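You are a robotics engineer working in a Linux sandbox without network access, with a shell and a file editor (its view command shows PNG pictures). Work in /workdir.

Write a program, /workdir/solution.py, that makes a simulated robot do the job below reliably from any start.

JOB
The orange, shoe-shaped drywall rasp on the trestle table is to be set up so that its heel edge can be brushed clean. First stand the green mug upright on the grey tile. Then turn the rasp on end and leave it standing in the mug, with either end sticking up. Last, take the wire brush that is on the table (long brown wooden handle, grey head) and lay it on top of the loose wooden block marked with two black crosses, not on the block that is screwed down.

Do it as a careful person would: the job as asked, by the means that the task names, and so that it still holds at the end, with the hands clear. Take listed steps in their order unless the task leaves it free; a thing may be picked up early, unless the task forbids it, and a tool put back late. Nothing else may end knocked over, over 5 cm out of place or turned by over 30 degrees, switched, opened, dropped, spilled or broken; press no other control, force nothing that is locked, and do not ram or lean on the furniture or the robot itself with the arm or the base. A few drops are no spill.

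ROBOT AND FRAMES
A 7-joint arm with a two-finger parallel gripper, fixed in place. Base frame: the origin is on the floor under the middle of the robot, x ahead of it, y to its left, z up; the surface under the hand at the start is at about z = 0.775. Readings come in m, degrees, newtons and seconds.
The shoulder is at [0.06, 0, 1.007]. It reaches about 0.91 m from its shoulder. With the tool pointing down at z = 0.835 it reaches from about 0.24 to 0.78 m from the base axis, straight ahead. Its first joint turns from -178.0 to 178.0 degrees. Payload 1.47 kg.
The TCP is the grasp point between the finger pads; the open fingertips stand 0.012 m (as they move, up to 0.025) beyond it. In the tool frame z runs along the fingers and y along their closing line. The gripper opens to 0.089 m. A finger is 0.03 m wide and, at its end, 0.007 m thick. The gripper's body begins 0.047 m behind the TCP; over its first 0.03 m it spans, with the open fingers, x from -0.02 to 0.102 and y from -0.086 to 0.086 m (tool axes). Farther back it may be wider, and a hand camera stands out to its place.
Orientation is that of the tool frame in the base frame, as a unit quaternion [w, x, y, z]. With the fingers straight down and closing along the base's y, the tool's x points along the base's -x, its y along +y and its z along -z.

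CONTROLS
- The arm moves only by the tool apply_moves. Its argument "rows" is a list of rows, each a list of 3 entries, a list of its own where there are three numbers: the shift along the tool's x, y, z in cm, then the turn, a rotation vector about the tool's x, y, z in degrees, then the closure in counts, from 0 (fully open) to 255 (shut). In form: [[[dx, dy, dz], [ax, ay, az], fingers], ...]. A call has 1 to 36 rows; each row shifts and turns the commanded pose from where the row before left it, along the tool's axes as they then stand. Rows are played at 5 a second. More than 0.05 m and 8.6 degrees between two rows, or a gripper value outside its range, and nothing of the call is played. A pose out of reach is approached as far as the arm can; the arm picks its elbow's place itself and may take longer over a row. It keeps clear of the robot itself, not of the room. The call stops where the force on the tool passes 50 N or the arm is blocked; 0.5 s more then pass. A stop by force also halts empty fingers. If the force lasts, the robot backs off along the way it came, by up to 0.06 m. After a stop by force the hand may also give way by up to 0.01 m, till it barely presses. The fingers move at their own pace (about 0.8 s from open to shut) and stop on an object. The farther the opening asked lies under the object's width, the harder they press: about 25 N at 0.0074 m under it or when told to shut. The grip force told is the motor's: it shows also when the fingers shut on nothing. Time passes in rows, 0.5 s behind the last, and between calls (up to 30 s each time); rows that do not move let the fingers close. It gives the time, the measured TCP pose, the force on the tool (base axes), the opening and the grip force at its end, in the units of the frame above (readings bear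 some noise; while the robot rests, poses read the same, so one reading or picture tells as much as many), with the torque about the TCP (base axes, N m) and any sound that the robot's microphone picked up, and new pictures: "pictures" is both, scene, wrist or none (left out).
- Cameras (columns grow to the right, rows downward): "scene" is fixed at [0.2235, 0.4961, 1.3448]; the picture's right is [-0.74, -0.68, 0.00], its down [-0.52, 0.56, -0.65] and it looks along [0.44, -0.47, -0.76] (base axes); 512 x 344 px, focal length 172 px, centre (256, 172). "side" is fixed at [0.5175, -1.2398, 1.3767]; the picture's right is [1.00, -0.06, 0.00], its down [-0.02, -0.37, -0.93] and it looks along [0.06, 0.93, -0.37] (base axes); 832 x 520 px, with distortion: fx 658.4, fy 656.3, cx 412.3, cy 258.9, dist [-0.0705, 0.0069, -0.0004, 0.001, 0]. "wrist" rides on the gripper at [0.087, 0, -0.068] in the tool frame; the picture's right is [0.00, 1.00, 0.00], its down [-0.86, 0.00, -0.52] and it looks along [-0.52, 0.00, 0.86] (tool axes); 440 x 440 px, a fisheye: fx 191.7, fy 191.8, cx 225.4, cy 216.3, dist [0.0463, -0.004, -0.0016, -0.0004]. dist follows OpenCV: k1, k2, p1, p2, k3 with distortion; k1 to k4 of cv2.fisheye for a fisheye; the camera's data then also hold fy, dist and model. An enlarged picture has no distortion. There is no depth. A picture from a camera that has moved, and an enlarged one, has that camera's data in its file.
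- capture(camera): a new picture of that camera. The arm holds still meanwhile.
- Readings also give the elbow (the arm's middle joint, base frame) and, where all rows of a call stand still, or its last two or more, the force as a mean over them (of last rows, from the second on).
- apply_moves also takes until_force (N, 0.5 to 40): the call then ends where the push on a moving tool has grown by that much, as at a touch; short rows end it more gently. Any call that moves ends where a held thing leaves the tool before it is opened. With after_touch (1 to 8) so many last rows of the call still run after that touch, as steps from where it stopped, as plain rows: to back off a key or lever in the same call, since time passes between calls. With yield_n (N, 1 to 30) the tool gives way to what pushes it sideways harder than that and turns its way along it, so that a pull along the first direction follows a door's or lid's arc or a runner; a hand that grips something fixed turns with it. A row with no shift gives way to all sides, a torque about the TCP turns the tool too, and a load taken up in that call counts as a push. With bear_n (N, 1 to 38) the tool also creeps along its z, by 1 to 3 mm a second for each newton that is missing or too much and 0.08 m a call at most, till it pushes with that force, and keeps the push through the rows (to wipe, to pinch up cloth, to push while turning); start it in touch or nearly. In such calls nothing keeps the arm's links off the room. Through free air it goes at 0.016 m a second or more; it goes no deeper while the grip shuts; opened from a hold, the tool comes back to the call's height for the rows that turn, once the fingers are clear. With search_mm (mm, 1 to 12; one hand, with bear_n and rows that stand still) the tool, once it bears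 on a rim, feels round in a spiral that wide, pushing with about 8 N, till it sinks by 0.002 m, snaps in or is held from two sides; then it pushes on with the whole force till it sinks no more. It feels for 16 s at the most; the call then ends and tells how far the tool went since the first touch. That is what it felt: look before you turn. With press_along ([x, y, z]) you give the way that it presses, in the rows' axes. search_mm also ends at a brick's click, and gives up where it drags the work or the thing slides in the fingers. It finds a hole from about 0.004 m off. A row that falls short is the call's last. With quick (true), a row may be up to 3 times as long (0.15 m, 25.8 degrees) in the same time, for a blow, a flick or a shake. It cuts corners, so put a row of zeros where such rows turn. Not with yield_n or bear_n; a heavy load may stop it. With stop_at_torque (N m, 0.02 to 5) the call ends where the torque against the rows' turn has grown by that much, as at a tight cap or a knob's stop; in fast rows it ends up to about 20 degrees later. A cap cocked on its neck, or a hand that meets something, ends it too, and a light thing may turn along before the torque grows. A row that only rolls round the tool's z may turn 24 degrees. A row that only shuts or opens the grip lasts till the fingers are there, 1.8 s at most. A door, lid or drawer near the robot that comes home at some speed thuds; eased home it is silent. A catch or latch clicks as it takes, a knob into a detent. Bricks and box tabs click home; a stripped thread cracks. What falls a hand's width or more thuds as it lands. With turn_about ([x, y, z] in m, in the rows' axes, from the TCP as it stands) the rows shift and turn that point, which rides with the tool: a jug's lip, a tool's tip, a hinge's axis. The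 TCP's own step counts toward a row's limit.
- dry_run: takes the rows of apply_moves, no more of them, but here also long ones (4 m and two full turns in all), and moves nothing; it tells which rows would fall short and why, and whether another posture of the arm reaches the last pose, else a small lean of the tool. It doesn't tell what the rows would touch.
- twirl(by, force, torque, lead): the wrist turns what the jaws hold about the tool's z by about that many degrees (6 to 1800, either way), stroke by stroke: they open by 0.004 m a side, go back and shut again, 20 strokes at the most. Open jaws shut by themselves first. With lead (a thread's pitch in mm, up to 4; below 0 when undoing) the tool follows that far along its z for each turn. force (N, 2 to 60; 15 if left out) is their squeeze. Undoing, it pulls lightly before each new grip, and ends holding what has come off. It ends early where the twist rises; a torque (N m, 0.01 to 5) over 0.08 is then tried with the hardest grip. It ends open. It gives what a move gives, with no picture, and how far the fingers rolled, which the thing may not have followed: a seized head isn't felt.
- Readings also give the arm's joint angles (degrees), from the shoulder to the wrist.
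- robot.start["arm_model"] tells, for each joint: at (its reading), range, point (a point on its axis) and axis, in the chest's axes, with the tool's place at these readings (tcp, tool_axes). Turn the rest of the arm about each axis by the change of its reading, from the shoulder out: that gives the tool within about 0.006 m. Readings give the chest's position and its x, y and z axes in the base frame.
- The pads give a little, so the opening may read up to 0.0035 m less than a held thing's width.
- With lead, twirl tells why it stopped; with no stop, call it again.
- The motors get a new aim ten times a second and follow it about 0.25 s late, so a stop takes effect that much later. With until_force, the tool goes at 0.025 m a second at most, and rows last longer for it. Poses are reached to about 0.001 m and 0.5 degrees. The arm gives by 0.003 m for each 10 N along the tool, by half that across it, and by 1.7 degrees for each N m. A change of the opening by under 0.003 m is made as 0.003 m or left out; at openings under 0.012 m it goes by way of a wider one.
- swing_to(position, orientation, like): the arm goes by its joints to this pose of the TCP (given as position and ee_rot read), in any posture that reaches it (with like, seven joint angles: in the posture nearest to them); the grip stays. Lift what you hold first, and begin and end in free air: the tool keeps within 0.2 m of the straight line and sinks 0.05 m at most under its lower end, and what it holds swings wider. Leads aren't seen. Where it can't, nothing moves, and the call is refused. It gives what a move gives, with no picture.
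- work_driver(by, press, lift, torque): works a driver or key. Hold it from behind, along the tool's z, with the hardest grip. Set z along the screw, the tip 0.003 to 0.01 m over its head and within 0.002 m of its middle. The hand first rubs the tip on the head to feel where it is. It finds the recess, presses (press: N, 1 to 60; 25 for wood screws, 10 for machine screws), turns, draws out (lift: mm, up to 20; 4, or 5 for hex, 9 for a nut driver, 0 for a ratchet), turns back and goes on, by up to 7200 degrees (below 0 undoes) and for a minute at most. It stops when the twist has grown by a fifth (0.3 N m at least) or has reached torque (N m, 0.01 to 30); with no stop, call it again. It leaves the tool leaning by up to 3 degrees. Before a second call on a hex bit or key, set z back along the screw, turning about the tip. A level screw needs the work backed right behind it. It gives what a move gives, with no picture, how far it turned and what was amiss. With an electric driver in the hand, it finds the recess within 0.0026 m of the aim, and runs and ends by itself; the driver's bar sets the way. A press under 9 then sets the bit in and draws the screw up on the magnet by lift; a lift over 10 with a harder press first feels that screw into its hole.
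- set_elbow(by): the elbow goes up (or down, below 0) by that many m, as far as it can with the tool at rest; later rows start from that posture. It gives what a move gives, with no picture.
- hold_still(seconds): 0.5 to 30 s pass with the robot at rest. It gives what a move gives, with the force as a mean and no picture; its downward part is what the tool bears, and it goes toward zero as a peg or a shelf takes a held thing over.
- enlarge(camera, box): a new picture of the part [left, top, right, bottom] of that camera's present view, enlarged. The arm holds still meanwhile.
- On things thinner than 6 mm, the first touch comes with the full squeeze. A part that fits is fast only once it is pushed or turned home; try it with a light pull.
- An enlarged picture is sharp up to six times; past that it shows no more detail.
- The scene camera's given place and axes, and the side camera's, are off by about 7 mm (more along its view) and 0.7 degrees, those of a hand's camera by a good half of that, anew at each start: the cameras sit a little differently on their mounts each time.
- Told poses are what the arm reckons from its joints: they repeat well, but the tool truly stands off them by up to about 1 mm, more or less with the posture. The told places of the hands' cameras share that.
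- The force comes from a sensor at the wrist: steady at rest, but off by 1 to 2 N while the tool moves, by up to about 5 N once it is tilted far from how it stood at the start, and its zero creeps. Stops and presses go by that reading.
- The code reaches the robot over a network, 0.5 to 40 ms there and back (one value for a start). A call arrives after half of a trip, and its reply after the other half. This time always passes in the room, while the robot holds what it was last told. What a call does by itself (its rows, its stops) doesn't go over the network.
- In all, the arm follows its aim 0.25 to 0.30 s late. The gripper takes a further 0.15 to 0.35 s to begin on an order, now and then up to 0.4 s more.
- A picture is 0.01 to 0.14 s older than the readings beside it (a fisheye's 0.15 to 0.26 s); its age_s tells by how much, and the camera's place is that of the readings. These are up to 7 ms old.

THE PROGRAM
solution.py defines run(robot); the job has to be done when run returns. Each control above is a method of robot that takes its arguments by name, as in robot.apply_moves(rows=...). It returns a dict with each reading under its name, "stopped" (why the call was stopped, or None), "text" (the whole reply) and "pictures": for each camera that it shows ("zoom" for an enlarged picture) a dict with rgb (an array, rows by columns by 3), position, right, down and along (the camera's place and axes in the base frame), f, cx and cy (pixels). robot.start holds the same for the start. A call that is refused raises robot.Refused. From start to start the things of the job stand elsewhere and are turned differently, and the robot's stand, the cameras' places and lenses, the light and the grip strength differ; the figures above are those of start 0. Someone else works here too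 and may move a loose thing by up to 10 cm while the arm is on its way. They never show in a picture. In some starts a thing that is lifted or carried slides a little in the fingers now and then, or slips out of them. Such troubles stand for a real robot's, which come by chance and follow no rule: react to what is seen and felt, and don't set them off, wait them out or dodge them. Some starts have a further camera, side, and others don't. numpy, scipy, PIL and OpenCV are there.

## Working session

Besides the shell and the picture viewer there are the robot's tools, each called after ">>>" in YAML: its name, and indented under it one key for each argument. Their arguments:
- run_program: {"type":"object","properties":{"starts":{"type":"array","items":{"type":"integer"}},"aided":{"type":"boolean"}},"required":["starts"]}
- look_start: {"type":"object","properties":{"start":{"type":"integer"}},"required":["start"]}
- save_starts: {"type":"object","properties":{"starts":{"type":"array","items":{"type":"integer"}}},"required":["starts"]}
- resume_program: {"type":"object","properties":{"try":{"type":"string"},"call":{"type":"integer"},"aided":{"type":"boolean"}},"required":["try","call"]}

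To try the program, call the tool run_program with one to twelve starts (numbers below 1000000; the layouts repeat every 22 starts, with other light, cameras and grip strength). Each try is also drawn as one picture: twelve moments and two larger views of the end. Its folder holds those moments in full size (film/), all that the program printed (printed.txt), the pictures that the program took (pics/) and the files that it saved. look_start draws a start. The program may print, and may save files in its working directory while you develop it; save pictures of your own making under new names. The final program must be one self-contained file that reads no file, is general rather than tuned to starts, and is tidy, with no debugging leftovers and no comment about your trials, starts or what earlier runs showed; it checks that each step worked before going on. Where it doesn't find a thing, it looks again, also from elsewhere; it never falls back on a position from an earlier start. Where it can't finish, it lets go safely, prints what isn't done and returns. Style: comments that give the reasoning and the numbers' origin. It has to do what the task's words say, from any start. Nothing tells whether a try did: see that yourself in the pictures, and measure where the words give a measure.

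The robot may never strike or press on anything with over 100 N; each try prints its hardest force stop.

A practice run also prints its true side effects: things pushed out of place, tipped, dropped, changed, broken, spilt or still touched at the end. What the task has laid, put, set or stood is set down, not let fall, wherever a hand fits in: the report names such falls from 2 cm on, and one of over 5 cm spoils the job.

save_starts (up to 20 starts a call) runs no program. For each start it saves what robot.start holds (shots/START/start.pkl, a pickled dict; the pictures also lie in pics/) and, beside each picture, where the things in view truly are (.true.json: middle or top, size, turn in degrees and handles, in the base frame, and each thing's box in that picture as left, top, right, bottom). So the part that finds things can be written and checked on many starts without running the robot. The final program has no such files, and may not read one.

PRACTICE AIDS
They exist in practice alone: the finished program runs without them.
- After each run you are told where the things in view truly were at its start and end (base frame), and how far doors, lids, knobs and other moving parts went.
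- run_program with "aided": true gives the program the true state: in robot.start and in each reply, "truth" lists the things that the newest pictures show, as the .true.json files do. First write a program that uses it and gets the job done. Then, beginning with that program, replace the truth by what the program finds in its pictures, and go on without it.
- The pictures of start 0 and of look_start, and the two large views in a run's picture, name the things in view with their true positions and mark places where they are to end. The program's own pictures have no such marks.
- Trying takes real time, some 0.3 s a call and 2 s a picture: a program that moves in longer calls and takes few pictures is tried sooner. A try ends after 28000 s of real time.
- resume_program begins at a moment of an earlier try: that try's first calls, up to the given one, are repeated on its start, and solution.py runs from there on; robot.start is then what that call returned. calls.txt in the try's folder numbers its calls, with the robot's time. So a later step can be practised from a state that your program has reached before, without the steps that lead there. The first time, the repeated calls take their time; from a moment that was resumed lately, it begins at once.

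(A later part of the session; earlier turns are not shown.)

```bash
cd /workdir && cat src/27_calibration.py src/30_stereo.py src/40_things.py dev/log.py build.py
```

```text
# -------------------------------------------------------------- calibration

def local_contrast(shade):
    """Log brightness against its surroundings, as bytes: the same whatever the exposure."""
    return np.clip(128 + 130 * (shade - cv2.GaussianBlur(shade, (0, 0), 12)), 0, 255).astype(np.uint8)


def shared_corners(first, second):
    """Sight lines (camera axes) to corners that two views share, followed in
    the pictures as laid flat on the table."""
    grid, z = Grid.around((first.told.p + second.told.p) / 2, 0.4, 0.002), TABLE + 0.02
    (a, seen_a), (b, seen_b) = first.sample(grid.points(z)), second.sample(grid.points(z))
    a, b = local_contrast(a[..., 0]), local_contrast(b[..., 0])
    seen = cv2.erode((seen_a & seen_b).astype(np.uint8), np.ones((15, 15)))
    start = cv2.goodFeaturesToTrack(a, 400, 0.03, 6, mask=seen, blockSize=5)
    if start is None:
        return np.zeros((0, 3)), np.zeros((0, 3))
    end, found, _ = cv2.calcOpticalFlowPyrLK(a, b, start, None, winSize=(13, 13), maxLevel=3)
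    back, _, _ = cv2.calcOpticalFlowPyrLK(b, a, end, None, winSize=(13, 13), maxLevel=3)
    good = (found[:, 0] > 0) & (np.linalg.norm(back - start, axis=2)[:, 0] < 0.3)
    good &= np.linalg.norm(end - start, axis=2)[:, 0] * grid.cell < 0.025
    return [unit(view.told.inverse()(np.c_[grid.origin + pixels[good, 0, ::-1] * grid.cell, np.full(good.sum(), z)]))
            for view, pixels in ((first, start), (second, end))]


def seen_tcp(views):
    """Where the camera sees the TCP (its own axes), from the open fingertips.
    In the mean of many pictures they stand dark against a plain blur."""
    mean = copy.copy(views[0])
    mean.camera, mean.clear = mean.told, np.ones_like(mean.clear)
    mean.tints = np.exp(np.mean([view.tints for view in views], axis=0))
    mean.tints /= np.median(mean.tints[..., 0])
    # The tips' outlines as this camera shows them, measured with its place known.
    tips = [(lattice((-0.012, 0.0167), side * np.array(ys), (back, 0.0095)), np.array([-0.7, 0, 0]))
            for side in (-1, 1) for ys, back in (((0.0439, 0.0513), -0.002), ((0.0439, 0.0440), -0.020))]
    axes = np.linalg.svd((mean.tool.p - mean.told.p)[None])[2]
    frame, _, _ = fit_outline(tips, mean.tool, [mean], np.c_[axes * 0.012, np.zeros((3, 3))], 5)
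    return mean.told.inverse()(frame.p)


def camera_correction(views):
    """How the hand camera truly sits against its told place, as a Frame.

    The fingertips fix its place. The rest follows from the two sight lines to
    each corner, which only meet for the right correction."""
    pairs = [(a, b, *shared_corners(a, b)) for a, b in itertools.combinations(views, 2)
             if np.linalg.norm(a.told.p - b.told.p) < 0.3]
    seen, true = seen_tcp(views), views[0].told.inverse()(views[0].tool.p)
    spread = np.repeat([0.004, 0.007], 3)       # the told 4 mm and 0.4 degrees

    def misses(twist):
        correction, gaps = Frame([0, 0, 0]).nudged(twist), [np.zeros(0)]
        for first, second, a, b in pairs:
            one, two = first.told * correction, second.told * correction
            gaps.append(unit(np.cross(a @ one.R.T, b @ two.R.T)) @ (two.p - one.p))
        # Sight lines miss by about 0.5 mm; wider misses are false matches and count less.
        gaps = np.concatenate(gaps) / 0.0005
        return np.r_[np.sign(gaps) * np.sqrt(np.log1p(gaps ** 2)), twist / spread, (correction(seen) - true) / 0.0001]

    return Frame([0, 0, 0]).nudged(least_squares(misses, np.zeros(6), x_scale=spread).x)


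# --------------------------------------------------------------- height map

def sight_heights(view, others, grid, levels):
    """For the sight line from a view to each cell of the table, the height at which it meets something.

    Level by level the other views are compared with this one. The better
    matches count most, as a taller neighbour may hide the point from some."""
    def look(tint):
        slopes = [cv2.Sobel(tint[..., 0], -1, *axis, scale=0.125) for axis in ((1, 0), (0, 1))]
        return np.dstack([tint * np.float32([1, 4, 4]), 6 * slopes[0], 6 * slopes[1]])

    ground, eye = grid.points(TABLE), view.camera.p.astype(np.float32)
    tint, seen = view.sample(ground)
    own = look(tint)
    costs = np.empty(grid.shape + (len(levels),), np.float32)
    for n, level in enumerate(levels):
        points = ground + (eye - ground) * np.float32(level / (eye[2] - TABLE))
        gaps = []
        for other in others:
            tint, clear = other.sample(points)
            gap = cv2.blur(np.minimum(np.abs(look(tint) - own).sum(-1), 1.5), (3, 3))
            gaps.append(np.where(cv2.erode(np.uint8(clear), np.ones((5, 5))), gap, np.float32(9)))
        best, second = np.sort(gaps, axis=0)[:2]
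        costs[..., n] = np.where(best < 9, 0.6 * best + 0.4 * np.where(second < 9, second, best + 0.05), 0.6)
        if level == 0:
            seen &= best < 9
    costs *= seen[..., None]
    # Plain surfaces match at any height: a slight cost on height settles them on the table.
    costs += np.float32(0.02 * (levels != 0) + 0.1 * levels.clip(0))
    return levels[smoothed(costs).argmin(-1)], seen


def smoothed(costs, step=0.15, jump=1.0):
    """Semi-global matching: adds along four directions the cost of changing level."""
    total = np.zeros_like(costs)
    for swap in (False, True):
        for sense in (1, -1):
            lines = (costs.swapaxes(0, 1) if swap else costs)[::sense]
            sums = (total.swapaxes(0, 1) if swap else total)[::sense]
            run = np.zeros_like(lines[0])
            for line, into in zip(lines, sums):
                run -= run.min(-1, keepdims=True)
                best = np.minimum(run, jump)
                best[:, 1:] = np.minimum(best[:, 1:], run[:, :-1] + step)
                best[:, :-1] = np.minimum(best[:, :-1], run[:, 1:] + step)
                run = line + best
                into += run
    return total


class Relief:
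    """Heights above the table, as far as they have been measured."""

    LEVELS = np.arange(0, 0.17, 0.004)
    # Past the table's edge the views meet things down to the floor: these go in even steps of parallax.
    DEPTHS = 0.31 - 1 / np.linspace(1 / (0.31 + TABLE), 1 / 0.32, 20)

    def __init__(self):
        self.grid = Grid((-0.6, -1.3), (1.3, 1.3), 0.0025)
        self.heights = np.zeros(self.grid.shape, np.float32)
        self.known = np.zeros(self.grid.shape, bool)
        self.bare = np.zeros(self.grid.shape, bool)     # where the table top itself shows

    def measure(self, views, place):
        """Takes in the surroundings of a place from views a few centimetres apart.
        A point is solid where two views meet something, and more than see through it."""
        patch = Grid.around(self.grid.place(self.grid.index(place), 0), 0.24, self.grid.cell)
        met, passed = np.zeros((2,) + patch.shape + self.LEVELS.shape, np.int8)
        for view in views:
            eye = view.camera.p.astype(np.float32)
            ground = Grid.around((eye + place) / 2, 0.32, 0.0028)
            heights, seen = sight_heights(view, [v for v in views if v is not view], ground,
                                          np.r_[self.DEPTHS, self.LEVELS])
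            heights = np.pad(np.where(seen, heights, np.nan)[1:-1, 1:-1], 1, constant_values=np.nan)
            for n, level in enumerate(self.LEVELS):
                stretch = (eye[2] - TABLE) / (eye[2] - TABLE - level)
                above = level - heights[ground.index(eye + (patch.points(TABLE + level) - eye) * stretch)]
                met[..., n] += np.abs(above) < 0.005
                passed[..., n] += above > 0.005
        solid = (met >= 2) & (met > passed)
        # The top layer of a solid lies one level over its surface.
        heights = cv2.medianBlur(np.float32(np.max(solid * (self.LEVELS - 0.004).clip(0), axis=-1)), 3)
        # Close by, a cell with no surface lies hidden behind a taller one, which is in the map.
        known = solid.any(-1) | (passed[..., 0] >= 2) | (radius(patch.points(0) - place) < 0.17)
        cells = self.grid.index(patch.points(0)[known])
        self.heights[cells], self.known[cells] = heights[known], True
        wooden = sum(clear & is_table(*np.moveaxis(tint, -1, 0))
                     for tint, clear in (view.sample(patch.points(TABLE)) for view in views))
        bare = ndimage.binary_opening((met[..., 0] >= 3) & (wooden >= 3), iterations=2)
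        self.bare[self.grid.index(patch.points(0)[bare])] = True

    def past_edge(self, points):
        """How far points lie beyond the edge of the table, which is convex."""
        sides = ConvexHull(np.argwhere(self.bare) * self.grid.cell + self.grid.origin).equations
        return np.max(points[..., :2] @ sides[:, :2].T + sides[:, 2], axis=-1)

    def draw(self, heights, corners, height, margin=0):
        """Sets the cells under a convex part, and a margin (cells) round it."""
        ring = cv2.convexHull(np.int32(self.grid.index(corners)).T[:, ::-1].copy())
        cv2.fillConvexPoly(heights, ring, float(height))
        if margin:
            cv2.polylines(heights, [ring], True, float(height), 2 * margin + 1)

    def forget(self, solids):
        """Takes a known thing out: stereo makes it look up to 7 mm wider."""
        for corners in solids:
            self.draw(self.heights, corners, 0, 3)

    def with_solids(self, solids, unknown):
        heights = np.where(self.known, self.heights, np.float32(unknown))
        for corners in solids:
            layer = np.zeros_like(heights)
            self.draw(layer, corners, corners[:, 2].max() - TABLE)
            heights = np.maximum(heights, layer)
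        return heights


class Room:
    """Distance from points near a place to what stands on the table (below 0 inside it), up to 24 mm."""

    STEP = 0.004

    def __init__(self, relief, solids, place):
        self.grid = Grid.around(place, 0.33, relief.grid.cell)
        heights = relief.with_solids(solids, 0)[relief.grid.index(self.grid.points(0))]
        layers = []
        for level in np.arange(0, 0.2, self.STEP):
            solid = np.uint8(heights > max(level, 0.006))       # lower heights are noise
            away, within = (cv2.distanceTransform(mask, cv2.DIST_L2, 5) for mask in (1 - solid, solid))
            layers.append(np.clip((away - within) * self.grid.cell, -0.024, 0.024))
        flat = np.dstack(layers)
        self.distance = flat.copy()
        for n in range(1, 6):
            slant = np.hypot(flat[..., :-n].clip(0), np.float32(n * self.STEP))
            self.distance[..., n:] = np.minimum(self.distance[..., n:], slant)

    def __call__(self, points):
        level = np.clip(np.rint((points[..., 2] - TABLE) / self.STEP).astype(int), 0, self.distance.shape[2] - 1)
        return self.distance[(*self.grid.index(points), level)]


# ------------------------------------------------------------------- things
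# A thing's frame has its origin under its middle, x along it and z up.

def box(xs, width, zs):
    return lattice(xs, (-width / 2, width / 2), zs)


def disc(r, *heights, x=0.0, corners=24):
    return np.vstack([towards(np.arange(corners) * 360 / corners) * r + [x, 0, z] for z in heights])


def share(view, points, test):
    """The share of the points in view whose tints pass a test."""
    tint, clear = view.sample(points[None])
    return float(np.mean(test(*tint[clear].T))) if clear.sum() > 3 else 0.0


class Thing:
    """name; parts, for fitting outlines; solids, the room that it takes up;
    period, the turn after which it looks the same; size, half its length;
    visible, the share of its outline that can be counted on to show as an edge;
    tumbles, roll and pitch of the other ways in which it can lie after a fall."""
    visible, tumbles = 1.0, ()

    def __init__(self):
        self.cloud = spread_points(self.solids, 0.008)
        turns = Rotation.from_euler("xy", [(0, 0), *self.tumbles], degrees=True).as_matrix()
        self.rests = [Frame(-(self.cloud @ turn[2]).min() * UP, turn) for turn in turns]

    def lying(self, frame, height):
        """The nearest frame in which it lies on a level surface at that height."""
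        rest = max(self.rests, key=lambda rest: rest.R[2] @ frame.R[2])
        return Frame.level(*frame.p[:2], height, frame.yaw) * rest

    def likeness(self, frame, view):
        """0 to 1: whether what lies within the outline looks like this thing."""
        raise NotImplementedError

    def guesses(self, view, grid, rest):
        """The three likeliest frames within a grid, by sliding the outline as seen
        from above over the picture laid flat."""
        templates = []
        for corners, contrast in self.parts:
            corners = rest(corners)
            height = (corners[:, 2].max() * 2 + corners[:, 2].mean()) / 3
            tint, clear = view.sample(grid.points(TABLE + height))
            shade = cv2.GaussianBlur(tint @ np.float32(contrast), (0, 0), 0.7)
            slope = np.dstack(np.gradient(shade)) * cv2.erode(clear.astype(np.uint8), np.ones((5, 5)))[..., None]
            edges = [cv2.dilate(np.tanh(np.maximum(slope @ np.float32(-3 * way[:2]), 0)), np.ones((2, 2)))
                     for way in towards(np.arange(0, 360, 22.5))]
            points, normals = outline(corners, 5 * UP, min(0.012, np.ptp(corners[:, 0]) / 4))
            templates.append(([np.pad(edge, 60) for edge in edges], points, normals))
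        best, turns = np.zeros(grid.shape, np.float32), np.zeros(grid.shape)
        for yaw in np.arange(0, self.period, np.degrees(2 * grid.cell / self.size)):
            score, turn = np.zeros_like(best), Frame.level(0, 0, 0, yaw)
            for edges, points, normals in templates:
                ways = np.rint((bearing(normals) + yaw) / 22.5).astype(int) % 16
                cells = np.rint(turn(points)[:, :2] / grid.cell).astype(int) + 60
                score += sum(edges[way][i:i + grid.shape[0], j:j + grid.shape[1]]
                             for way, (i, j) in zip(ways, cells)) / len(points)
            turns[score > best] = yaw
            best = np.maximum(best, score)
        peaks = np.argwhere(best == cv2.dilate(best, np.ones((15, 15))))
        peaks = peaks[np.argsort(-best[tuple(peaks.T)])[:3]]
        return [Frame.level(*grid.place(peak, TABLE), turns[tuple(peak)]) * rest for peak in peaks]

    def settle(self, frame, view, leeway=0.012):
        """Fits a guess to a view. Returns the frame, and how well its outline is borne out (0 to 1)."""
        freedom = np.diag([leeway, leeway, 0, 0, 0, leeway / self.size])[[0, 1, 5] if self.period > 1 else [0, 1]]
        frame, support, _ = fit_outline(self.parts, frame, [view], freedom, 4)
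        return frame, min(support / self.visible, 1.0)


class Mug(Thing):
    """Green outside and white inside; from above the rim is a bright ring. x points to the handle."""
    name, period, size = "mug", 1, MUG_RADIUS
    visible = 0.55      # the far rim shows no green, nor its outer edge against a bright table
    solids = [disc(MUG_RADIUS, 0, MUG_HEIGHT), box((MUG_RADIUS, 0.077), 0.012, (0.020, 0.082))]
    parts = [(disc(MUG_RADIUS, 0.002, 0.093), np.array([0, -3, -1.5])),
             (disc(MUG_BORE, 0.094), np.array([-4, 0, 0])),
             (disc(0.0378, 0.094), np.array([3, 0, 2]))]

    def handle_votes(self, frame, view):
        """For each turn of the mug, in steps of 5 degrees: the green points less
        half the others along the handle's bow, where it shows beside the body."""
        bow = np.array([[0.055 + 0.016 * np.cos(a), 0, 0.051 + 0.025 * np.sin(a)] for a in np.linspace(-2, 2, 15)])
        points = np.array([frame(Frame.level(0, 0, 0, yaw)(bow)) for yaw in range(0, 360, 5)])
        tint, clear = view.sample(points)
        body = view.covered(frame(disc(MUG_RADIUS + 0.003, 0, MUG_HEIGHT)))
        clear &= view.pick(body, view.project(points)) == 0
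        return np.mean(clear * np.where(is_green(*np.moveaxis(tint, -1, 0)), 1, -0.5), axis=1)

    def likeness(self, frame, view):
        ring = disc(1, 0)
        facing = np.sum(ring @ frame.R.T * unit(view.camera.p - frame(ring * MUG_RADIUS)), axis=1) > 0.15
        wall = frame(np.vstack([ring[facing] * MUG_RADIUS + z * UP for z in (0.03, 0.05, 0.07)]))
        green = max(share(view, wall, is_green) if facing.sum() > 2 else 0, self.handle_votes(frame, view).max())
        return min(2 * green, 1)

    def settle(self, frame, view, leeway=0.012):
        frame, support = super().settle(frame, view, leeway)
        votes = ndimage.uniform_filter1d(self.handle_votes(frame, view), 3, mode="wrap")
        if votes.max() > 0.2:
            frame = frame * Frame.level(0, 0, 0, 5.0 * votes.argmax())
        return frame, support


class Tile(Thing):
    name, period, size = "tile", 90, TILE_SIDE / 2
    solids = [box((-size, size), TILE_SIDE, (0, TILE_HEIGHT))]
    parts = [(solids[0], np.array([-2, -6, 6]))]

    def likeness(self, frame, view):
        top = frame(lattice(*[np.linspace(-0.065, 0.065, 12)] * 2, [TILE_HEIGHT]))
        return share(view, top, lambda light, red, blue: (abs(red) < 0.07) & (abs(blue + 0.03) < 0.08)
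                     & (abs(light - np.median(light)) < 0.3))


class Rasp(Thing):
    """An orange hump on a thin black sole."""
    name, period, size = "rasp", 180, RASP_LENGTH / 2
    hump = np.vstack([box((-x, x), width - narrower, zs)
                      for x, width, top in ((0.065, 0.033, 0.0265), (0.0575, 0.0385, 0.032),
                                            (0.032, 0.0405, 0.038), (0.005, 0.040, 0.0445))
                      for narrower, zs in ((0, (0.0035, top - 0.008)), (0.013, (top,)))])
    solids = [np.vstack([hump * [1, 1.03, 1.03], box((-size, size), RASP_WIDTH, (0, 0.004))])]
    parts = [(hump, np.array([0, 1.5, -1.5]))]
    tumbles = (93, 0), (-93, 0), (180, 0)

    def likeness(self, frame, view):
        inside = frame(lattice(np.linspace(-0.055, 0.055, 15), (-0.012, 0, 0.012), [0.022]))
        return share(view, inside, is_orange)


class Brush(Thing):
    """A flat brown handle with the grey head on top of its +x end."""
    name, period, size = "brush", 360, BRUSH_LENGTH / 2
    solids = [box((-size, size), BRUSH_WIDTH, (0, HANDLE_HEIGHT)), box((0.022, 0.122), 0.016, (0, BRUSH_HEIGHT))]
    parts = [(solids[0], np.array([-3, 6, 0])), (solids[1], np.array([-1, -8, 8]))]
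    tumbles = (95, 0), (-95, 0), (180, -5)

    def likeness(self, frame, view):
        handle = frame(lattice(np.linspace(-0.12, 0, 20), (-0.004, 0.004), [HANDLE_HEIGHT]))
        head = frame(lattice(np.linspace(0.035, 0.11, 20), (-0.003, 0.003), [BRUSH_HEIGHT - 0.003]))
        return (share(view, handle, lambda _, red, blue: (abs(red - 0.22) < 0.12) & (abs(blue + 0.18) < 0.14))
                * share(view, head, lambda _, red, blue: (abs(red) < 0.09) & (abs(blue) < 0.11)))


class Block(Thing):
    """Told from the screwed-down block by its two crosses and its otherwise plain top."""
    name, period, size = "marked block", 180, BLOCK_LENGTH / 2
    solids = [box((-size, size), BLOCK_WIDTH, (0, BLOCK_HEIGHT))]
    parts = [(solids[0], np.array([0, 4, -8]))] + [
        (disc(0.0045, BLOCK_HEIGHT, x=x, corners=8), np.array([-4, 0, 0])) for x in (-CROSS_SPACING / 2, CROSS_SPACING / 2)]

    def likeness(self, frame, view):
        xs, ys = np.arange(-0.070, 0.0705, 0.001), np.arange(-0.034, 0.0345, 0.001)
        top = lattice(xs, ys, [BLOCK_HEIGHT]).reshape(len(xs), len(ys), 3)
        tint, clear = view.sample(frame(top))
        if clear.mean() < 0.6:
            return 0.0
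        light = tint[..., 0] - cv2.medianBlur(np.uint8(tint[..., 0] * 40), 25) / np.float32(40)
        # The crosses are 13 mm wide, in lines of 2 mm.
        offs = np.sort([np.abs(np.abs(top[..., 0]) - CROSS_SPACING / 2), np.abs(top[..., 1])], axis=0)
        crosses = cv2.GaussianBlur(np.float32((offs[0] < 0.0011) & (offs[1] < 0.0066)), (0, 0), 1.6)
        dark = cv2.GaussianBlur(np.float32(-light * clear), (0, 0), 0.8)
        return max(float(cv2.matchTemplate(dark, crosses[5:-5, 5:-5], cv2.TM_CCOEFF_NORMED).max()), 0.0)


class StoodRasp(Thing):
    """The room that the rasp may take up as it leans in the mug, in the mug's frame."""
    name = "rasp"
    solids = [disc(0.05, MUG_HEIGHT, MUG_FLOOR + RASP_LENGTH)]


MUG, TILE, RASP, BRUSH, BLOCK = THINGS = Mug(), Tile(), Rasp(), Brush(), Block()
STOOD_RASP = StoodRasp()


def apart(a, b, thing):
    """How far a thing's ends move between two frames."""
    turn = wrap(a.yaw - b.yaw, thing.period) if thing.period > 1 else 0
    return radius(a.p - b.p) + abs(np.radians(turn)) * thing.size
# ---- development logging (not part of the final program)
import pickle, time, traceback
LOG=[]; VIEWS=[]; TRUTH={}; CTX={}
NAMES={'mug':'mug','tile':'floor tile','rasp':'drywall rasp','brush':'wire brush','marked block':'marked block'}
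def fmt(x):
    if isinstance(x,Thing): return x.name
    if isinstance(x,Hold): return x.thing.name+fmt(x.frame)
    if isinstance(x,Frame): return f"F({np.round(x.p*1000,1).tolist()} rv{np.round(Rotation.from_matrix(x.R).as_rotvec(degrees=True),1).tolist()})"
    if isinstance(x,np.ndarray): return str(np.round(x,4).tolist())
    if isinstance(x,dict): return str({k:v for k,v in x.items() if k in('stopped','wrist_force','torque','width','finger_force','joint angles','would fall short','sound','t')})
    if isinstance(x,(float,np.floating)): return f"{x:.4f}"
    return str(x)
def note(*a):
    s=' '.join(fmt(x) for x in a)
    if a[0]=='dry' and not a[1].get('would fall short'): s='dry ok '+a[1]['text'][:80]
    elif a[0]=='dry': s='dry '+a[1]['text'][:300]
    if a[0]=='spot' and a[2] is not None and NAMES[a[1].name] in TRUTH:
        t=TRUTH[NAMES[a[1].name]]; c=np.array(t['centre'])-(0.017*towards(t['yaw']) if a[1] is MUG else 0)
        s+=f" ERR {np.round((a[2].p-c)[:2]*1000,1).tolist()} {wrap(a[2].yaw-t['yaw'],max(a[1].period,360*(a[1] is MUG))):.1f} tilt {t['tilt']}"
    if a[0]=='hold' and NAMES[a[1].thing.name] in TRUTH:
        t=TRUTH[NAMES[a[1].thing.name]]; F=CTX['job'].arm.tool*a[1].frame
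        s+=f" believed {fmt(F)} TRUE {t['centre']} yaw {t['yaw']} tilt {t['tilt']}"
    LOG.append(f"[c{CTX.get('n',0)} v{len(VIEWS)-1}] "+s)
class Spy:
    def __init__(s,r): s.r=r; s.start=r.start; s.Refused=r.Refused
    def __getattr__(s,k):
        def f(**kw):
            o=getattr(s.r,k)(**kw); CTX['n']=CTX.get('n',0)+1
            if k=='capture':
                TRUTH.clear(); TRUTH.update({t['name']:t for t in o.get('truth') or []}); j=CTX['job']
                VIEWS.append(dict(tag='',pic=o['pictures']['wrist'],truth=o.get('truth'),pose=j.arm.pose.copy(),width=j.arm.opening,load=j.load and (j.load.thing.name,j.load.frame.p,j.load.frame.R),call=CTX['n']))
            elif k=='apply_moves' and (o['stopped'] or 'sound' in o['text'].lower() or 'hear' in o['text'].lower()): note('STOP',o['text'][:400].replace('\n',' | '))
            j=CTX['job']
            if j.load and o.get('truth') and 'ee_rot' in o:
                t=[t for t in o['truth'] if t['name']==NAMES[j.load.thing.name]]
                w,x,y,z=o['ee_rot']; T=Frame(o['position'],Rotation.from_quat([x,y,z,w]).as_matrix()); F=T*j.load.frame; th=j.load.thing
                if t:
                    t=t[0]; c=F([0.017*(th is MUG),0,t['size'][2]/2])
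                    note('inhand',k,f"t={o['t']:.1f} d(tool)={np.round((np.array(t['centre'])-c)@T.R*1000).tolist()} tilt {t['tilt']} vs {np.degrees(np.arccos(F.R[2,2])):.0f} foot {t['foot_top_z'][0]:.3f} w {o['width']} F {o['wrist_force']} T {o['torque']}")
            return o
        return f
_run=run; _init=Bench.__init__; _print=print
def _i(self,r): CTX['job']=self; _init(self,r)
Bench.__init__=_i
def print(*a): note('PRINT',*a); _print(*a)
def run(robot):
    try: _run(Spy(robot))
    except Exception: s=traceback.format_exc(); LOG.append(s); _print(s[-600:])
    finally:
        j=CTX['job']; C=j.correction
        open('notes.txt','w').write('\n'.join(LOG)+'\n')
        pickle.dump(VIEWS,open('log.pkl','wb')); np.savez_compressed('relief.npz',h=j.relief.heights,k=j.relief.known,Cp=C.p if C else np.zeros(3),CR=C.R if C else np.eye(3))
import glob,sys
s=''.join(open(f).read() for f in sorted(glob.glob('src/*.py')) if not (len(sys.argv)>1 and sys.argv[1].startswith('dev/e') and 'job' in f))
for extra in sys.argv[1:]: s+='\n\n'+open(extra).read()
open('solution.py','w').write(s); compile(s,'solution.py','exec'); print(len(s.splitlines()),'lines')
```

```bash
cd /workdir && for s in 1 2 3 4 5 6 7 8 9 10; do echo "== $s"; grep -E 'SHORT|STOP|PRINT' runs/010_start$s/notes.txt | cut -c1-330; done
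```

```text
== 1
[c75 v32] STOP t: 145.0 | position: [0.6857, 0.066, 0.8659] | ee_rot: [-0.009, 0.989, 0.066, 0.129] | wrist_force: [0.3, 0.0, -1.9] | torque: [0.0, 0.01, 0.01] | width: 0.0789 | finger_force: 27.9 | joint angles: [140.9, -41.1, -125.5, 100.0, -46.0, 45.9, 26.5] | elbow: [0.2537, -0.1029, 1.2078] | joints allow a turn about the t
[c95 v36] STOP t: 180.3 | position: [0.8835, -0.0344, 0.8123] | ee_rot: [0.072, 0.906, -0.175, 0.377] | wrist_force: [-0.5, 0.2, 0.6] | torque: [-0.02, -0.08, -0.01] | width: 0.0387 | finger_force: 22.4 | joint angles: [12.3, 65.7, -22.7, 64.0, -7.2, 11.9, 38.6] | elbow: [0.345, 0.041, 1.084] | joints allow a turn about the tool
[c111 v40] STOP t: 207.9 | position: [0.6842, 0.0515, 0.9926] | ee_rot: [0.38, -0.596, 0.597, 0.379] | wrist_force: [0.0, -0.3, 0.3] | torque: [-0.04, -0.03, 0.0] | width: 0.0387 | finger_force: 22.8 | joint angles: [-21.4, 41.6, 9.0, 72.2, 55.9, 90.3, 64.0] | elbow: [0.2801, -0.077, 1.192] | joints allow a turn about the tool's
[c112 v40] PRINT Trying again: the rasp did not come to bear at the right height.
[c114 v40] STOP t: 219.7 | position: [0.8186, -0.0074, 0.8127] | ee_rot: [0.04, 0.959, -0.18, 0.214] | wrist_force: [0.1, -0.1, 0.9] | torque: [0.03, -0.01, 0.0] | width: 0.0387 | finger_force: 22.7 | joint angles: [7.1, 53.7, -8.9, 71.5, -5.6, 32.2, 28.6] | elbow: [0.326, 0.0252, 1.139] | joints allow a turn about the tool's z 
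[c126 v43] STOP t: 236.7 | position: [0.8193, -0.0063, 0.8472] | ee_rot: [0.04, 0.96, -0.179, 0.212] | wrist_force: [-0.3, -0.1, 0.1] | mean force: [-0.11, 0.06, 0.34] | torque: [0.03, -0.04, 0.01] | width: 0.03 | finger_force: 0.1 | joint angles: [7.2, 50.8, -8.9, 70.5, -5.3, 36.3, 27.7] | elbow: [0.319, 0.025, 1.152] | joints 
[c126 v43] PRINT Trying again: the rasp slipped out of the fingers.
[c136 v46] STOP t: 251.1 | position: [0.8177, -0.0058, 0.8475] | ee_rot: [0.04, 0.959, -0.184, 0.212] | wrist_force: [-0.3, -0.1, -0.1] | mean force: [-0.16, -0.08, 0.32] | torque: [0.0, -0.04, 0.0] | width: 0.03 | finger_force: 0.0 | joint angles: [7.1, 50.4, -8.7, 71.1, -5.7, 36.0, 28.5] | elbow: [0.318, 0.0241, 1.1538] | join
[c136 v46] PRINT Trying again: the rasp slipped out of the fingers.
[c151 v50] STOP t: 280.9 | position: [0.6826, 0.0535, 0.9131] | ee_rot: [0.442, -0.525, 0.627, 0.367] | wrist_force: [-0.3, 0.3, 0.5] | torque: [0.03, 0.05, -0.01] | width: 0.0384 | finger_force: 26.7 | joint angles: [-23.4, 41.0, 10.5, 88.6, 65.7, 77.5, 52.8] | elbow: [0.276, -0.0829, 1.1942] | joints allow a turn about the too
[c190 v65] STOP t: 362.2 | position: [0.6184, -0.6248, 0.8464] | ee_rot: [0.112, 0.88, -0.268, 0.376] | wrist_force: [-0.3, -0.3, 0.8] | torque: [-0.02, -0.06, 0.02] | width: 0.0219 | finger_force: 27.9 | joint angles: [-68.8, 68.6, 33.5, 59.6, -29.7, 15.0, -7.4] | elbow: [0.1909, -0.2591, 1.073] | joints allow a turn about the 
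== 2
[c77 v33] STOP t: 151.8 | position: [0.6637, 0.1145, 0.859] | ee_rot: [-0.014, 0.987, 0.097, 0.13] | wrist_force: [0.0, 0.1, -2.2] | torque: [-0.01, -0.03, 0.0] | width: 0.0792 | finger_force: 27.7 | joint angles: [-2.6, 25.8, 14.5, 107.0, -10.4, 33.3, 6.3] | elbow: [0.234, 0.0049, 1.2492] | joints allow a turn about the tool's 
[c95 v37] STOP t: 179.2 | position: [0.8156, 0.0218, 0.8127] | ee_rot: [-0.045, 0.951, 0.173, 0.253] | wrist_force: [0.2, 0.6, 0.4] | torque: [-0.08, -0.08, -0.05] | width: 0.0389 | finger_force: 23.4 | joint angles: [-11.1, 51.9, 15.4, 78.8, 0.3, 22.9, -25.4] | elbow: [0.32, -0.0371, 1.148] | joints allow a turn about the tool'
[c112 v41] STOP t: 211.8 | position: [0.6585, 0.1311, 0.9111] | ee_rot: [0.409, 0.498, 0.71, -0.285] | wrist_force: [0.2, 0.4, 0.4] | torque: [0.09, 0.02, -0.03] | width: 0.0389 | finger_force: 21.9 | joint angles: [27.7, 40.0, 5.4, 83.6, -61.6, 84.2, -54.3] | elbow: [0.2599, 0.1099, 1.198] | joints allow a turn about the tool's
[c151 v56] STOP t: 292.4 | position: [0.6113, -0.6362, 0.8451] | ee_rot: [0.124, 0.874, -0.287, 0.372] | wrist_force: [0.1, 0.3, 0.1] | torque: [0.05, 0.01, -0.07] | width: 0.0221 | finger_force: 28.1 | joint angles: [103.4, -77.9, -125.5, 54.0, -65.1, 24.5, 9.6] | elbow: [0.1689, -0.2749, 1.0388] | joints allow a turn about the
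== 3
[c35 v15] SHORT [0.0019, -0.0027, 0.0037, -0.3356, 0.2507, -0.0284] {'stopped': None, 't': 82.4, 'wrist_force': [0.0, -0.1, -0.1], 'torque': [0.03, -0.02, 0.01], 'width': 0.0887, 'finger_force': 0.1, 'joint angles': [-11.2, 41.3, 15.5, 57.8, -11.4, 68.0, 4.9]}
[c77 v33] STOP t: 151.6 | position: [0.6769, 0.0355, 0.8596] | ee_rot: [-0.001, 0.991, -0.002, 0.131] | wrist_force: [0.1, 0.1, -2.0] | torque: [0.0, -0.01, 0.0] | width: 0.0783 | finger_force: 28.3 | joint angles: [14.4, 26.0, -11.9, 106.3, 7.6, 33.3, -1.3] | elbow: [0.2319, 0.0329, 1.248] | joints allow a turn about the tool's
[c96 v38] STOP t: 187.9 | position: [0.6741, 0.0191, 0.913] | ee_rot: [0.325, -0.581, 0.695, 0.27] | wrist_force: [-0.1, -0.1, 0.2] | torque: [0.01, -0.07, -0.01] | width: 0.0389 | finger_force: 22.8 | joint angles: [-3.3, 34.5, -14.7, 88.9, 60.5, 76.9, 58.5] | elbow: [0.2671, -0.0251, 1.2198] | joints allow a turn about the too
[c135 v53] STOP t: 268.8 | position: [0.5827, -0.645, 0.8441] | ee_rot: [0.094, 0.894, -0.219, 0.38] | wrist_force: [0.2, 0.6, -0.1] | torque: [-0.06, 0.01, -0.01] | width: 0.022 | finger_force: 27.8 | joint angles: [-66.1, 64.1, 23.5, 61.1, 12.3, 17.4, -45.9] | elbow: [0.1949, -0.252, 1.092] | joints allow a turn about the tool
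== 4
[c20 v8] SHORT [0.0008, 0.0037, -0.0025, 0.5687, -0.2365, 0.1947] {'stopped': None, 't': 44.3, 'wrist_force': [0.3, 0.0, -0.2], 'torque': [0.01, 0.03, 0.0], 'width': 0.0888, 'finger_force': 0.0, 'joint angles': [32.6, 32.5, -20.3, 63.6, 11.9, 71.9, -4.3]}
[c31 v13] SHORT [0.0013, -0.0012, 0.0034, -0.2741, 0.2481, 0.0853] {'stopped': None, 't': 75.4, 'wrist_force': [0.2, 0.2, -0.1], 'torque': [-0.02, 0.02, -0.01], 'width': 0.0888, 'finger_force': 0.1, 'joint angles': [9.8, 41.7, -22.3, 58.3, 16.6, 68.3, -7.1]}
[c73 v31] STOP t: 143.8 | position: [0.7075, 0.0755, 0.8591] | ee_rot: [-0.007, 0.99, 0.052, 0.132] | wrist_force: [0.6, 0.0, -1.8] | torque: [0.07, 0.02, 0.0] | width: 0.0788 | finger_force: 23.9 | joint angles: [20.4, 32.4, -16.0, 96.8, 13.3, 37.1, -7.6] | elbow: [0.2521, 0.0561, 1.227] | joints allow a turn about the tool's z
[c91 v35] STOP t: 172.5 | position: [0.8723, -0.0321, 0.8123] | ee_rot: [0.073, 0.906, -0.179, 0.376] | wrist_force: [0.0, 0.4, -0.1] | torque: [-0.06, -0.07, -0.04] | width: 0.0396 | finger_force: 21.6 | joint angles: [19.0, 65.5, -30.3, 69.0, 11.1, 10.1, 27.2] | elbow: [0.3381, 0.0681, 1.0871] | joints allow a turn about the t
[c108 v39] STOP t: 205.7 | position: [0.7079, 0.0621, 0.9145] | ee_rot: [0.432, -0.56, 0.561, 0.431] | wrist_force: [0.0, 0.3, -0.1] | torque: [0.05, -0.02, -0.03] | width: 0.0384 | finger_force: 23.7 | joint angles: [-16.9, 56.3, 1.9, 64.3, 67.9, 94.7, 56.6] | elbow: [0.3221, -0.077, 1.126] | joints allow a turn about the tool'
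[c115 v41] SHORT [0.0031, -0.0009, -0.0021, 0.0401, 0.076, 0.0864] {'stopped': None, 't': 226.0, 'wrist_force': [0.4, 0.0, -0.1], 'torque': [0.01, 0.03, -0.02], 'width': 0.0704, 'finger_force': 0.1, 'joint angles': [-38.3, 48.2, -30.6, 52.7, 26.9, 66.3, -14.1]}
[c147 v54] STOP t: 285.9 | position: [0.5687, -0.6717, 0.8443] | ee_rot: [0.119, 0.876, -0.285, 0.371] | wrist_force: [0.0, 0.3, 0.4] | torque: [-0.07, -0.04, -0.05] | width: 0.022 | finger_force: 23.9 | joint angles: [97.1, -83.9, -112.9, 51.6, -71.9, 30.4, 2.1] | elbow: [0.1441, -0.2851, 1.0179] | joints allow a turn about the
[c154 v55] SHORT [-0.0001, 0.0001, 0.004, -0.0635, 0.3922, 0.2627] {'stopped': None, 't': 304.6, 'wrist_force': [0.2, 0.2, 0.0], 'torque': [-0.03, 0.02, -0.02], 'width': 0.0423, 'finger_force': 0.1, 'joint angles': [-30.9, 6.2, 39.3, 109.7, -5.2, 51.2, 4.4]}
== 5
[c33 v14] SHORT [0.0069, 0.0001, -0.002, -0.6022, -0.245, -0.1175] {'stopped': None, 't': 75.0, 'wrist_force': [0.2, 0.1, 0.3], 'torque': [-0.03, 0.04, -0.01], 'width': 0.0888, 'finger_force': 0.0, 'joint angles': [45.5, 39.0, 6.2, 61.4, -5.6, 66.1, 6.3]}
[c33 v14] PRINT Trying again: the arm stopped on its way: out of reach.
[c76 v32] STOP t: 141.9 | position: [0.4811, 0.4117, 0.8591] | ee_rot: [-0.048, 0.916, 0.379, 0.123] | wrist_force: [-0.1, 0.5, -1.2] | torque: [-0.06, -0.04, -0.01] | width: 0.0788 | finger_force: 27.9 | joint angles: [40.9, 20.7, 3.7, 114.0, -2.8, 30.2, 1.4] | elbow: [0.1731, 0.1019, 1.263] | joints allow a turn about the tool
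[c95 v37] STOP t: 177.8 | position: [0.4855, 0.4019, 0.9137] | ee_rot: [-0.192, 0.799, -0.461, -0.334] | wrist_force: [0.1, 1.2, 1.3] | torque: [-0.22, 0.02, 0.04] | width: 0.0389 | finger_force: 22.9 | joint angles: [29.7, 26.6, -1.8, 98.4, 51.0, 67.9, 62.2] | elbow: [0.215, 0.0872, 1.2462] | joints allow a turn about the tool'
[c102 v39] SHORT [0.002, 0.0022, -0.0025, 0.4592, 0.0063, 0.3251] {'stopped': None, 't': 195.6, 'wrist_force': [0.1, -0.6, 0.4], 'torque': [0.07, 0.04, 0.01], 'width': 0.0699, 'finger_force': 0.1, 'joint angles': [8.6, 41.5, -17.6, 58.6, 13.5, 67.5, -6.3]}
[c134 v52] STOP t: 257.4 | position: [0.8982, -0.0181, 0.8449] | ee_rot: [0.015, 0.918, -0.037, 0.394] | wrist_force: [0.5, -0.3, 0.9] | torque: [0.02, 0.14, 0.03] | width: 0.0219 | finger_force: 28.5 | joint angles: [24.2, 73.7, -47.5, 56.6, 74.7, 23.4, -31.8] | elbow: [0.3408, 0.0838, 1.0549] | joints allow a turn about the to
== 6
[c70 v30] STOP t: 135.8 | position: [0.5344, -0.0384, 0.8987] | ee_rot: [0.005, 0.99, -0.052, 0.132] | wrist_force: [0.7, -0.3, 0.0] | torque: [0.04, 0.09, 0.02] | width: 0.0619 | finger_force: 1.0 | joint angles: [20.1, -2.8, -24.7, 137.1, -2.6, 30.3, 3.4] | elbow: [0.0991, -0.0088, 1.3019] | joints allow a turn about the tool'
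[c70 v30] PRINT Trying again: the mug slipped out of the fingers.
[c85 v34] STOP t: 155.9 | position: [0.5328, -0.0397, 0.8592] | ee_rot: [0.003, 0.992, -0.005, 0.128] | wrist_force: [0.5, -0.2, -2.0] | torque: [0.01, 0.11, 0.02] | width: 0.079 | finger_force: 28.2 | joint angles: [24.6, 2.5, -29.4, 139.1, 4.9, 24.1, -8.3] | elbow: [0.1241, 0.0012, 1.2979] | joints allow a turn about the tool'
[c104 v39] STOP t: 193.3 | position: [0.5294, -0.0555, 0.9109] | ee_rot: [0.38, -0.506, 0.727, 0.267] | wrist_force: [-1.0, 0.5, -0.2] | torque: [0.0, -0.08, -0.13] | width: 0.0384 | finger_force: 22.4 | joint angles: [8.8, 15.7, -40.8, 122.4, 65.6, 79.5, 43.9] | elbow: [0.1819, -0.0161, 1.2778] | joints allow a turn about the t
[c143 v54] STOP t: 273.5 | position: [0.6071, -0.6216, 0.8491] | ee_rot: [0.116, 0.877, -0.274, 0.377] | wrist_force: [1.6, -2.2, 1.9] | torque: [0.28, 0.28, 0.12] | width: 0.022 | finger_force: 28.0 | joint angles: [-73.8, 68.3, 38.9, 63.3, -43.4, 14.9, 2.3] | elbow: [0.1719, -0.2669, 1.078] | joints allow a turn about the tool
== 7
[c28 v12] SHORT [0.0268, -0.0546, -0.0008, -4.5758, 0.2376, -0.3066] {'stopped': None, 't': 52.9, 'wrist_force': [-0.4, 0.3, 0.6], 'torque': [-0.05, -0.04, -0.02], 'width': 0.0889, 'finger_force': 0.0, 'joint angles': [175.4, -59.0, -89.1, 61.7, -69.7, 92.5, 28.4]}
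[c28 v12] PRINT Trying again: the arm stopped on its way: out of reach.
[c56 v25] SHORT [0.0267, -0.0536, -0.0003, -4.7844, 0.3239, 0.0531] {'stopped': None, 't': 108.0, 'wrist_force': [-0.7, 0.0, 0.4], 'torque': [-0.01, -0.08, -0.01], 'width': 0.0889, 'finger_force': 0.1, 'joint angles': [175.3, -58.9, -89.3, 61.8, -69.3, 92.2, 28.7]}
[c56 v25] PRINT Trying again: the arm stopped on its way: out of reach.
[c84 v38] SHORT [0.0283, -0.0566, -0.0006, -5.1496, 0.072, 0.0491] {'stopped': None, 't': 162.8, 'wrist_force': [-0.5, 0.1, 0.4], 'torque': [-0.01, -0.07, -0.01], 'width': 0.0889, 'finger_force': 0.0, 'joint angles': [175.2, -57.7, -91.3, 61.6, -67.2, 91.3, 28.4]}
[c84 v38] PRINT Trying again: the arm stopped on its way: out of reach.
[c112 v51] SHORT [0.0289, -0.0559, 0.0005, -4.9997, 0.2218, 0.1111] {'stopped': None, 't': 217.6, 'wrist_force': [0.0, 0.6, 0.0], 'torque': [-0.06, -0.01, -0.02], 'width': 0.0889, 'finger_force': 0.1, 'joint angles': [175.5, -58.7, -89.8, 61.1, -68.9, 92.2, 28.3]}
[c112 v51] PRINT Trying again: the arm stopped on its way: out of reach.
[c140 v64] SHORT [0.0279, -0.0553, 0.0006, -4.5136, 0.1419, 0.1929] {'stopped': None, 't': 272.6, 'wrist_force': [-0.4, 0.6, 0.8], 'torque': [-0.07, -0.02, -0.02], 'width': 0.0889, 'finger_force': 0.0, 'joint angles': [175.4, -58.6, -89.9, 61.3, -68.5, 92.0, 28.0]}
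[c140 v64] PRINT Trying again: the arm stopped on its way: out of reach.
[c160 v73] SHORT [-0.0002, 0.0032, -0.0014, 0.0742, 0.0249, -0.0431] {'stopped': None, 't': 314.7, 'wrist_force': [-0.1, 0.4, 0.6], 'torque': [-0.05, -0.01, -0.01], 'width': 0.0889, 'finger_force': 0.0, 'joint angles': [-10.7, 41.2, -51.5, 60.3, 35.4, 77.7, -18.1]}
[c203 v94] PRINT Trying again: the mug is no longer where it was.
[c228 v102] STOP t: 431.5 | position: [0.4165, 0.5462, 0.8594] | ee_rot: [-0.049, 0.913, 0.388, 0.117] | wrist_force: [-0.1, 0.5, -0.7] | torque: [-0.04, 0.0, -0.01] | width: 0.0792 | finger_force: 28.2 | joint angles: [49.8, 32.3, 9.1, 95.6, -12.4, 38.7, 19.7] | elbow: [0.1832, 0.1581, 1.2269] | joints allow a turn about the to
[c242 v106] STOP t: 453.3 | position: [0.5849, 0.5789, 0.8469] | ee_rot: [-0.006, 0.954, 0.021, 0.298] | wrist_force: [-0.4, 0.4, 1.4] | mean force: [-0.28, 0.31, 1.36] | torque: [-0.05, 0.07, -0.03] | width: 0.0295 | finger_force: 0.0 | joint angles: [61.4, 59.6, -15.0, 57.4, -21.0, 44.3, 66.2] | elbow: [0.2051, 0.238, 1.1122] 
[c242 v106] PRINT Trying again: the rasp slipped out of the fingers.
[c257 v110] STOP t: 483.9 | position: [0.4277, 0.536, 0.9157] | ee_rot: [-0.213, 0.783, -0.367, -0.455] | wrist_force: [0.1, 0.2, 1.1] | torque: [-0.11, -0.06, 0.02] | width: 0.0385 | finger_force: 22.9 | joint angles: [25.7, 41.9, 17.5, 83.3, 53.5, 69.1, 63.1] | elbow: [0.2631, 0.115, 1.192] | joints allow a turn about the tool
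[c296 v125] STOP t: 564.9 | position: [0.8832, -0.048, 0.8482] | ee_rot: [-0.103, 0.889, 0.241, 0.375] | wrist_force: [-0.2, 0.2, 1.3] | torque: [-0.04, 0.04, -0.07] | width: 0.022 | finger_force: 27.7 | joint angles: [144.3, -80.6, -116.1, 54.1, -43.1, 32.9, -32.1] | elbow: [0.325, -0.1332, 1.032] | joints allow a turn about th
== 8
[c76 v33] STOP t: 139.7 | position: [0.4208, 0.4992, 0.8594] | ee_rot: [-0.056, 0.898, 0.42, 0.121] | wrist_force: [0.0, 0.0, -1.8] | torque: [0.03, -0.01, 0.02] | width: 0.0789 | finger_force: 28.2 | joint angles: [98.2, 36.7, -50.3, 104.7, 40.8, 40.6, -21.6] | elbow: [0.071, 0.2059, 1.2221] | joints allow a turn about the tool
[c97 v38] STOP t: 181.0 | position: [0.4322, 0.4879, 0.9169] | ee_rot: [-0.212, 0.783, -0.365, -0.456] | wrist_force: [0.0, -0.4, 0.2] | torque: [0.16, -0.01, 0.04] | width: 0.0384 | finger_force: 23.1 | joint angles: [29.8, 36.4, 5.3, 89.4, 59.5, 76.1, 56.8] | elbow: [0.2451, 0.111, 1.2119] | joints allow a turn about the tool'
[c136 v53] STOP t: 262.3 | position: [0.8609, -0.0665, 0.8449] | ee_rot: [-0.025, 0.957, 0.084, 0.276] | wrist_force: [-0.3, 0.1, 0.8] | torque: [-0.06, -0.03, 0.01] | width: 0.0219 | finger_force: 28.4 | joint angles: [154.9, -63.1, -146.6, 60.6, -29.8, 32.7, -5.2] | elbow: [0.3272, -0.0931, 1.1001] | joints allow a turn about 
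== 9
[c12 v4] SHORT [0.0391, -0.1997, 0.0001, 17.5657, -0.0202, -0.1399] {'stopped': None, 't': 21.3, 'wrist_force': [0.2, 0.2, -0.3], 'torque': [-0.04, 0.03, 0.02], 'width': 0.0888, 'finger_force': 0.0, 'joint angles': [-45.9, -42.1, 26.5, 134.1, 27.9, 75.7, -49.0]}
[c12 v4] PRINT Trying again: the arm stopped on its way: out of reach.
[c47 v20] SHORT [0.0023, -0.0018, 0.0043, 0.0467, 0.364, -0.0421] {'stopped': None, 't': 103.3, 'wrist_force': [0.0, 0.3, -0.6], 'torque': [-0.06, -0.01, 0.01], 'width': 0.0888, 'finger_force': 0.2, 'joint angles': [7.5, 28.1, -11.3, 78.1, 6.3, 60.1, -3.6]}
[c86 v37] SHORT [-0.0014, -0.0, 0.0032, -0.0365, 0.2381, 0.5063] {'stopped': None, 't': 168.8, 'wrist_force': [0.4, 0.5, -3.2], 'torque': [-0.11, 0.04, 0.0], 'width': 0.0792, 'finger_force': 28.0, 'joint angles': [7.3, 21.9, 6.9, 104.4, -5.9, 38.6, 11.0]}
[c89 v38] STOP t: 173.6 | position: [0.6634, 0.141, 0.8589] | ee_rot: [-0.008, 0.99, 0.056, 0.131] | wrist_force: [-0.1, 0.7, -2.5] | torque: [-0.08, -0.03, -0.01] | width: 0.0792 | finger_force: 27.7 | joint angles: [8.2, 26.0, 5.9, 105.7, -7.7, 33.5, 12.5] | elbow: [0.2331, 0.03, 1.247] | joints allow a turn about the tool's z
[c108 v43] STOP t: 208.9 | position: [0.6635, 0.1261, 0.906] | ee_rot: [0.354, -0.612, 0.612, 0.354] | wrist_force: [1.4, -1.3, -0.7] | torque: [0.22, 0.14, 0.22] | width: 0.0391 | finger_force: 24.7 | joint angles: [-13.2, 38.4, 8.5, 88.2, 57.2, 74.9, 56.9] | elbow: [0.278, -0.0431, 1.2051] | joints allow a turn about the tool'
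[c147 v58] STOP t: 293.1 | position: [0.6097, -0.6152, 0.8441] | ee_rot: [0.128, 0.871, -0.361, 0.308] | wrist_force: [0.2, 0.4, 0.6] | torque: [-0.13, -0.03, -0.06] | width: 0.0221 | finger_force: 27.3 | joint angles: [-36.5, 62.6, -19.6, 60.0, 38.2, 23.0, -25.4] | elbow: [0.277, -0.1831, 1.0981] | joints allow a turn about the
== 10
[c35 v15] SHORT [0.0031, -0.0035, -0.0006, -0.2275, 0.1341, 0.126] {'stopped': None, 't': 79.9, 'wrist_force': [0.2, -0.2, 0.2], 'torque': [0.05, 0.05, 0.0], 'width': 0.0889, 'finger_force': 0.1, 'joint angles': [-14.5, 32.0, 17.7, 73.8, -10.7, 61.6, 5.4]}
[c74 v32] STOP t: 140.2 | position: [0.4571, -0.0822, 0.8961] | ee_rot: [0.046, 0.932, -0.339, 0.121] | wrist_force: [0.1, -0.3, 0.2] | torque: [0.06, 0.02, 0.0] | width: 0.0659 | finger_force: 0.0 | joint angles: [-23.2, -14.8, 14.3, 148.7, -7.7, 33.2, 37.0] | elbow: [0.042, 0.0218, 1.3031] | joints allow a turn about the tool'
[c74 v32] PRINT Trying again: the mug slipped out of the fingers.
[c89 v36] STOP t: 162.7 | position: [0.5488, 0.0036, 0.8599] | ee_rot: [-0.004, 0.991, 0.017, 0.131] | wrist_force: [0.1, -0.1, -1.8] | torque: [0.05, 0.06, 0.0] | width: 0.0792 | finger_force: 28.1 | joint angles: [-14.3, 4.6, 14.5, 136.4, -1.1, 24.1, -1.1] | elbow: [0.1351, -0.006, 1.2949] | joints allow a turn about the tool'
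[c108 v41] STOP t: 198.9 | position: [0.5472, -0.0095, 0.9184] | ee_rot: [0.322, -0.585, 0.694, 0.269] | wrist_force: [0.3, -0.5, 0.1] | torque: [0.02, 0.09, 0.0] | width: 0.0382 | finger_force: 22.9 | joint angles: [-16.0, 13.7, -5.4, 117.0, 52.9, 72.7, 50.7] | elbow: [0.174, -0.0381, 1.2791] | joints allow a turn about the too
[c147 v56] STOP t: 276.3 | position: [0.587, -0.6461, 0.8495] | ee_rot: [0.131, 0.866, -0.306, 0.372] | wrist_force: [0.4, 0.4, 0.8] | torque: [0.04, 0.05, -0.02] | width: 0.0218 | finger_force: 28.5 | joint angles: [-66.9, 64.0, 24.3, 63.9, -17.9, 10.7, -9.4] | elbow: [0.191, -0.253, 1.0928] | joints allow a turn about the tool
```

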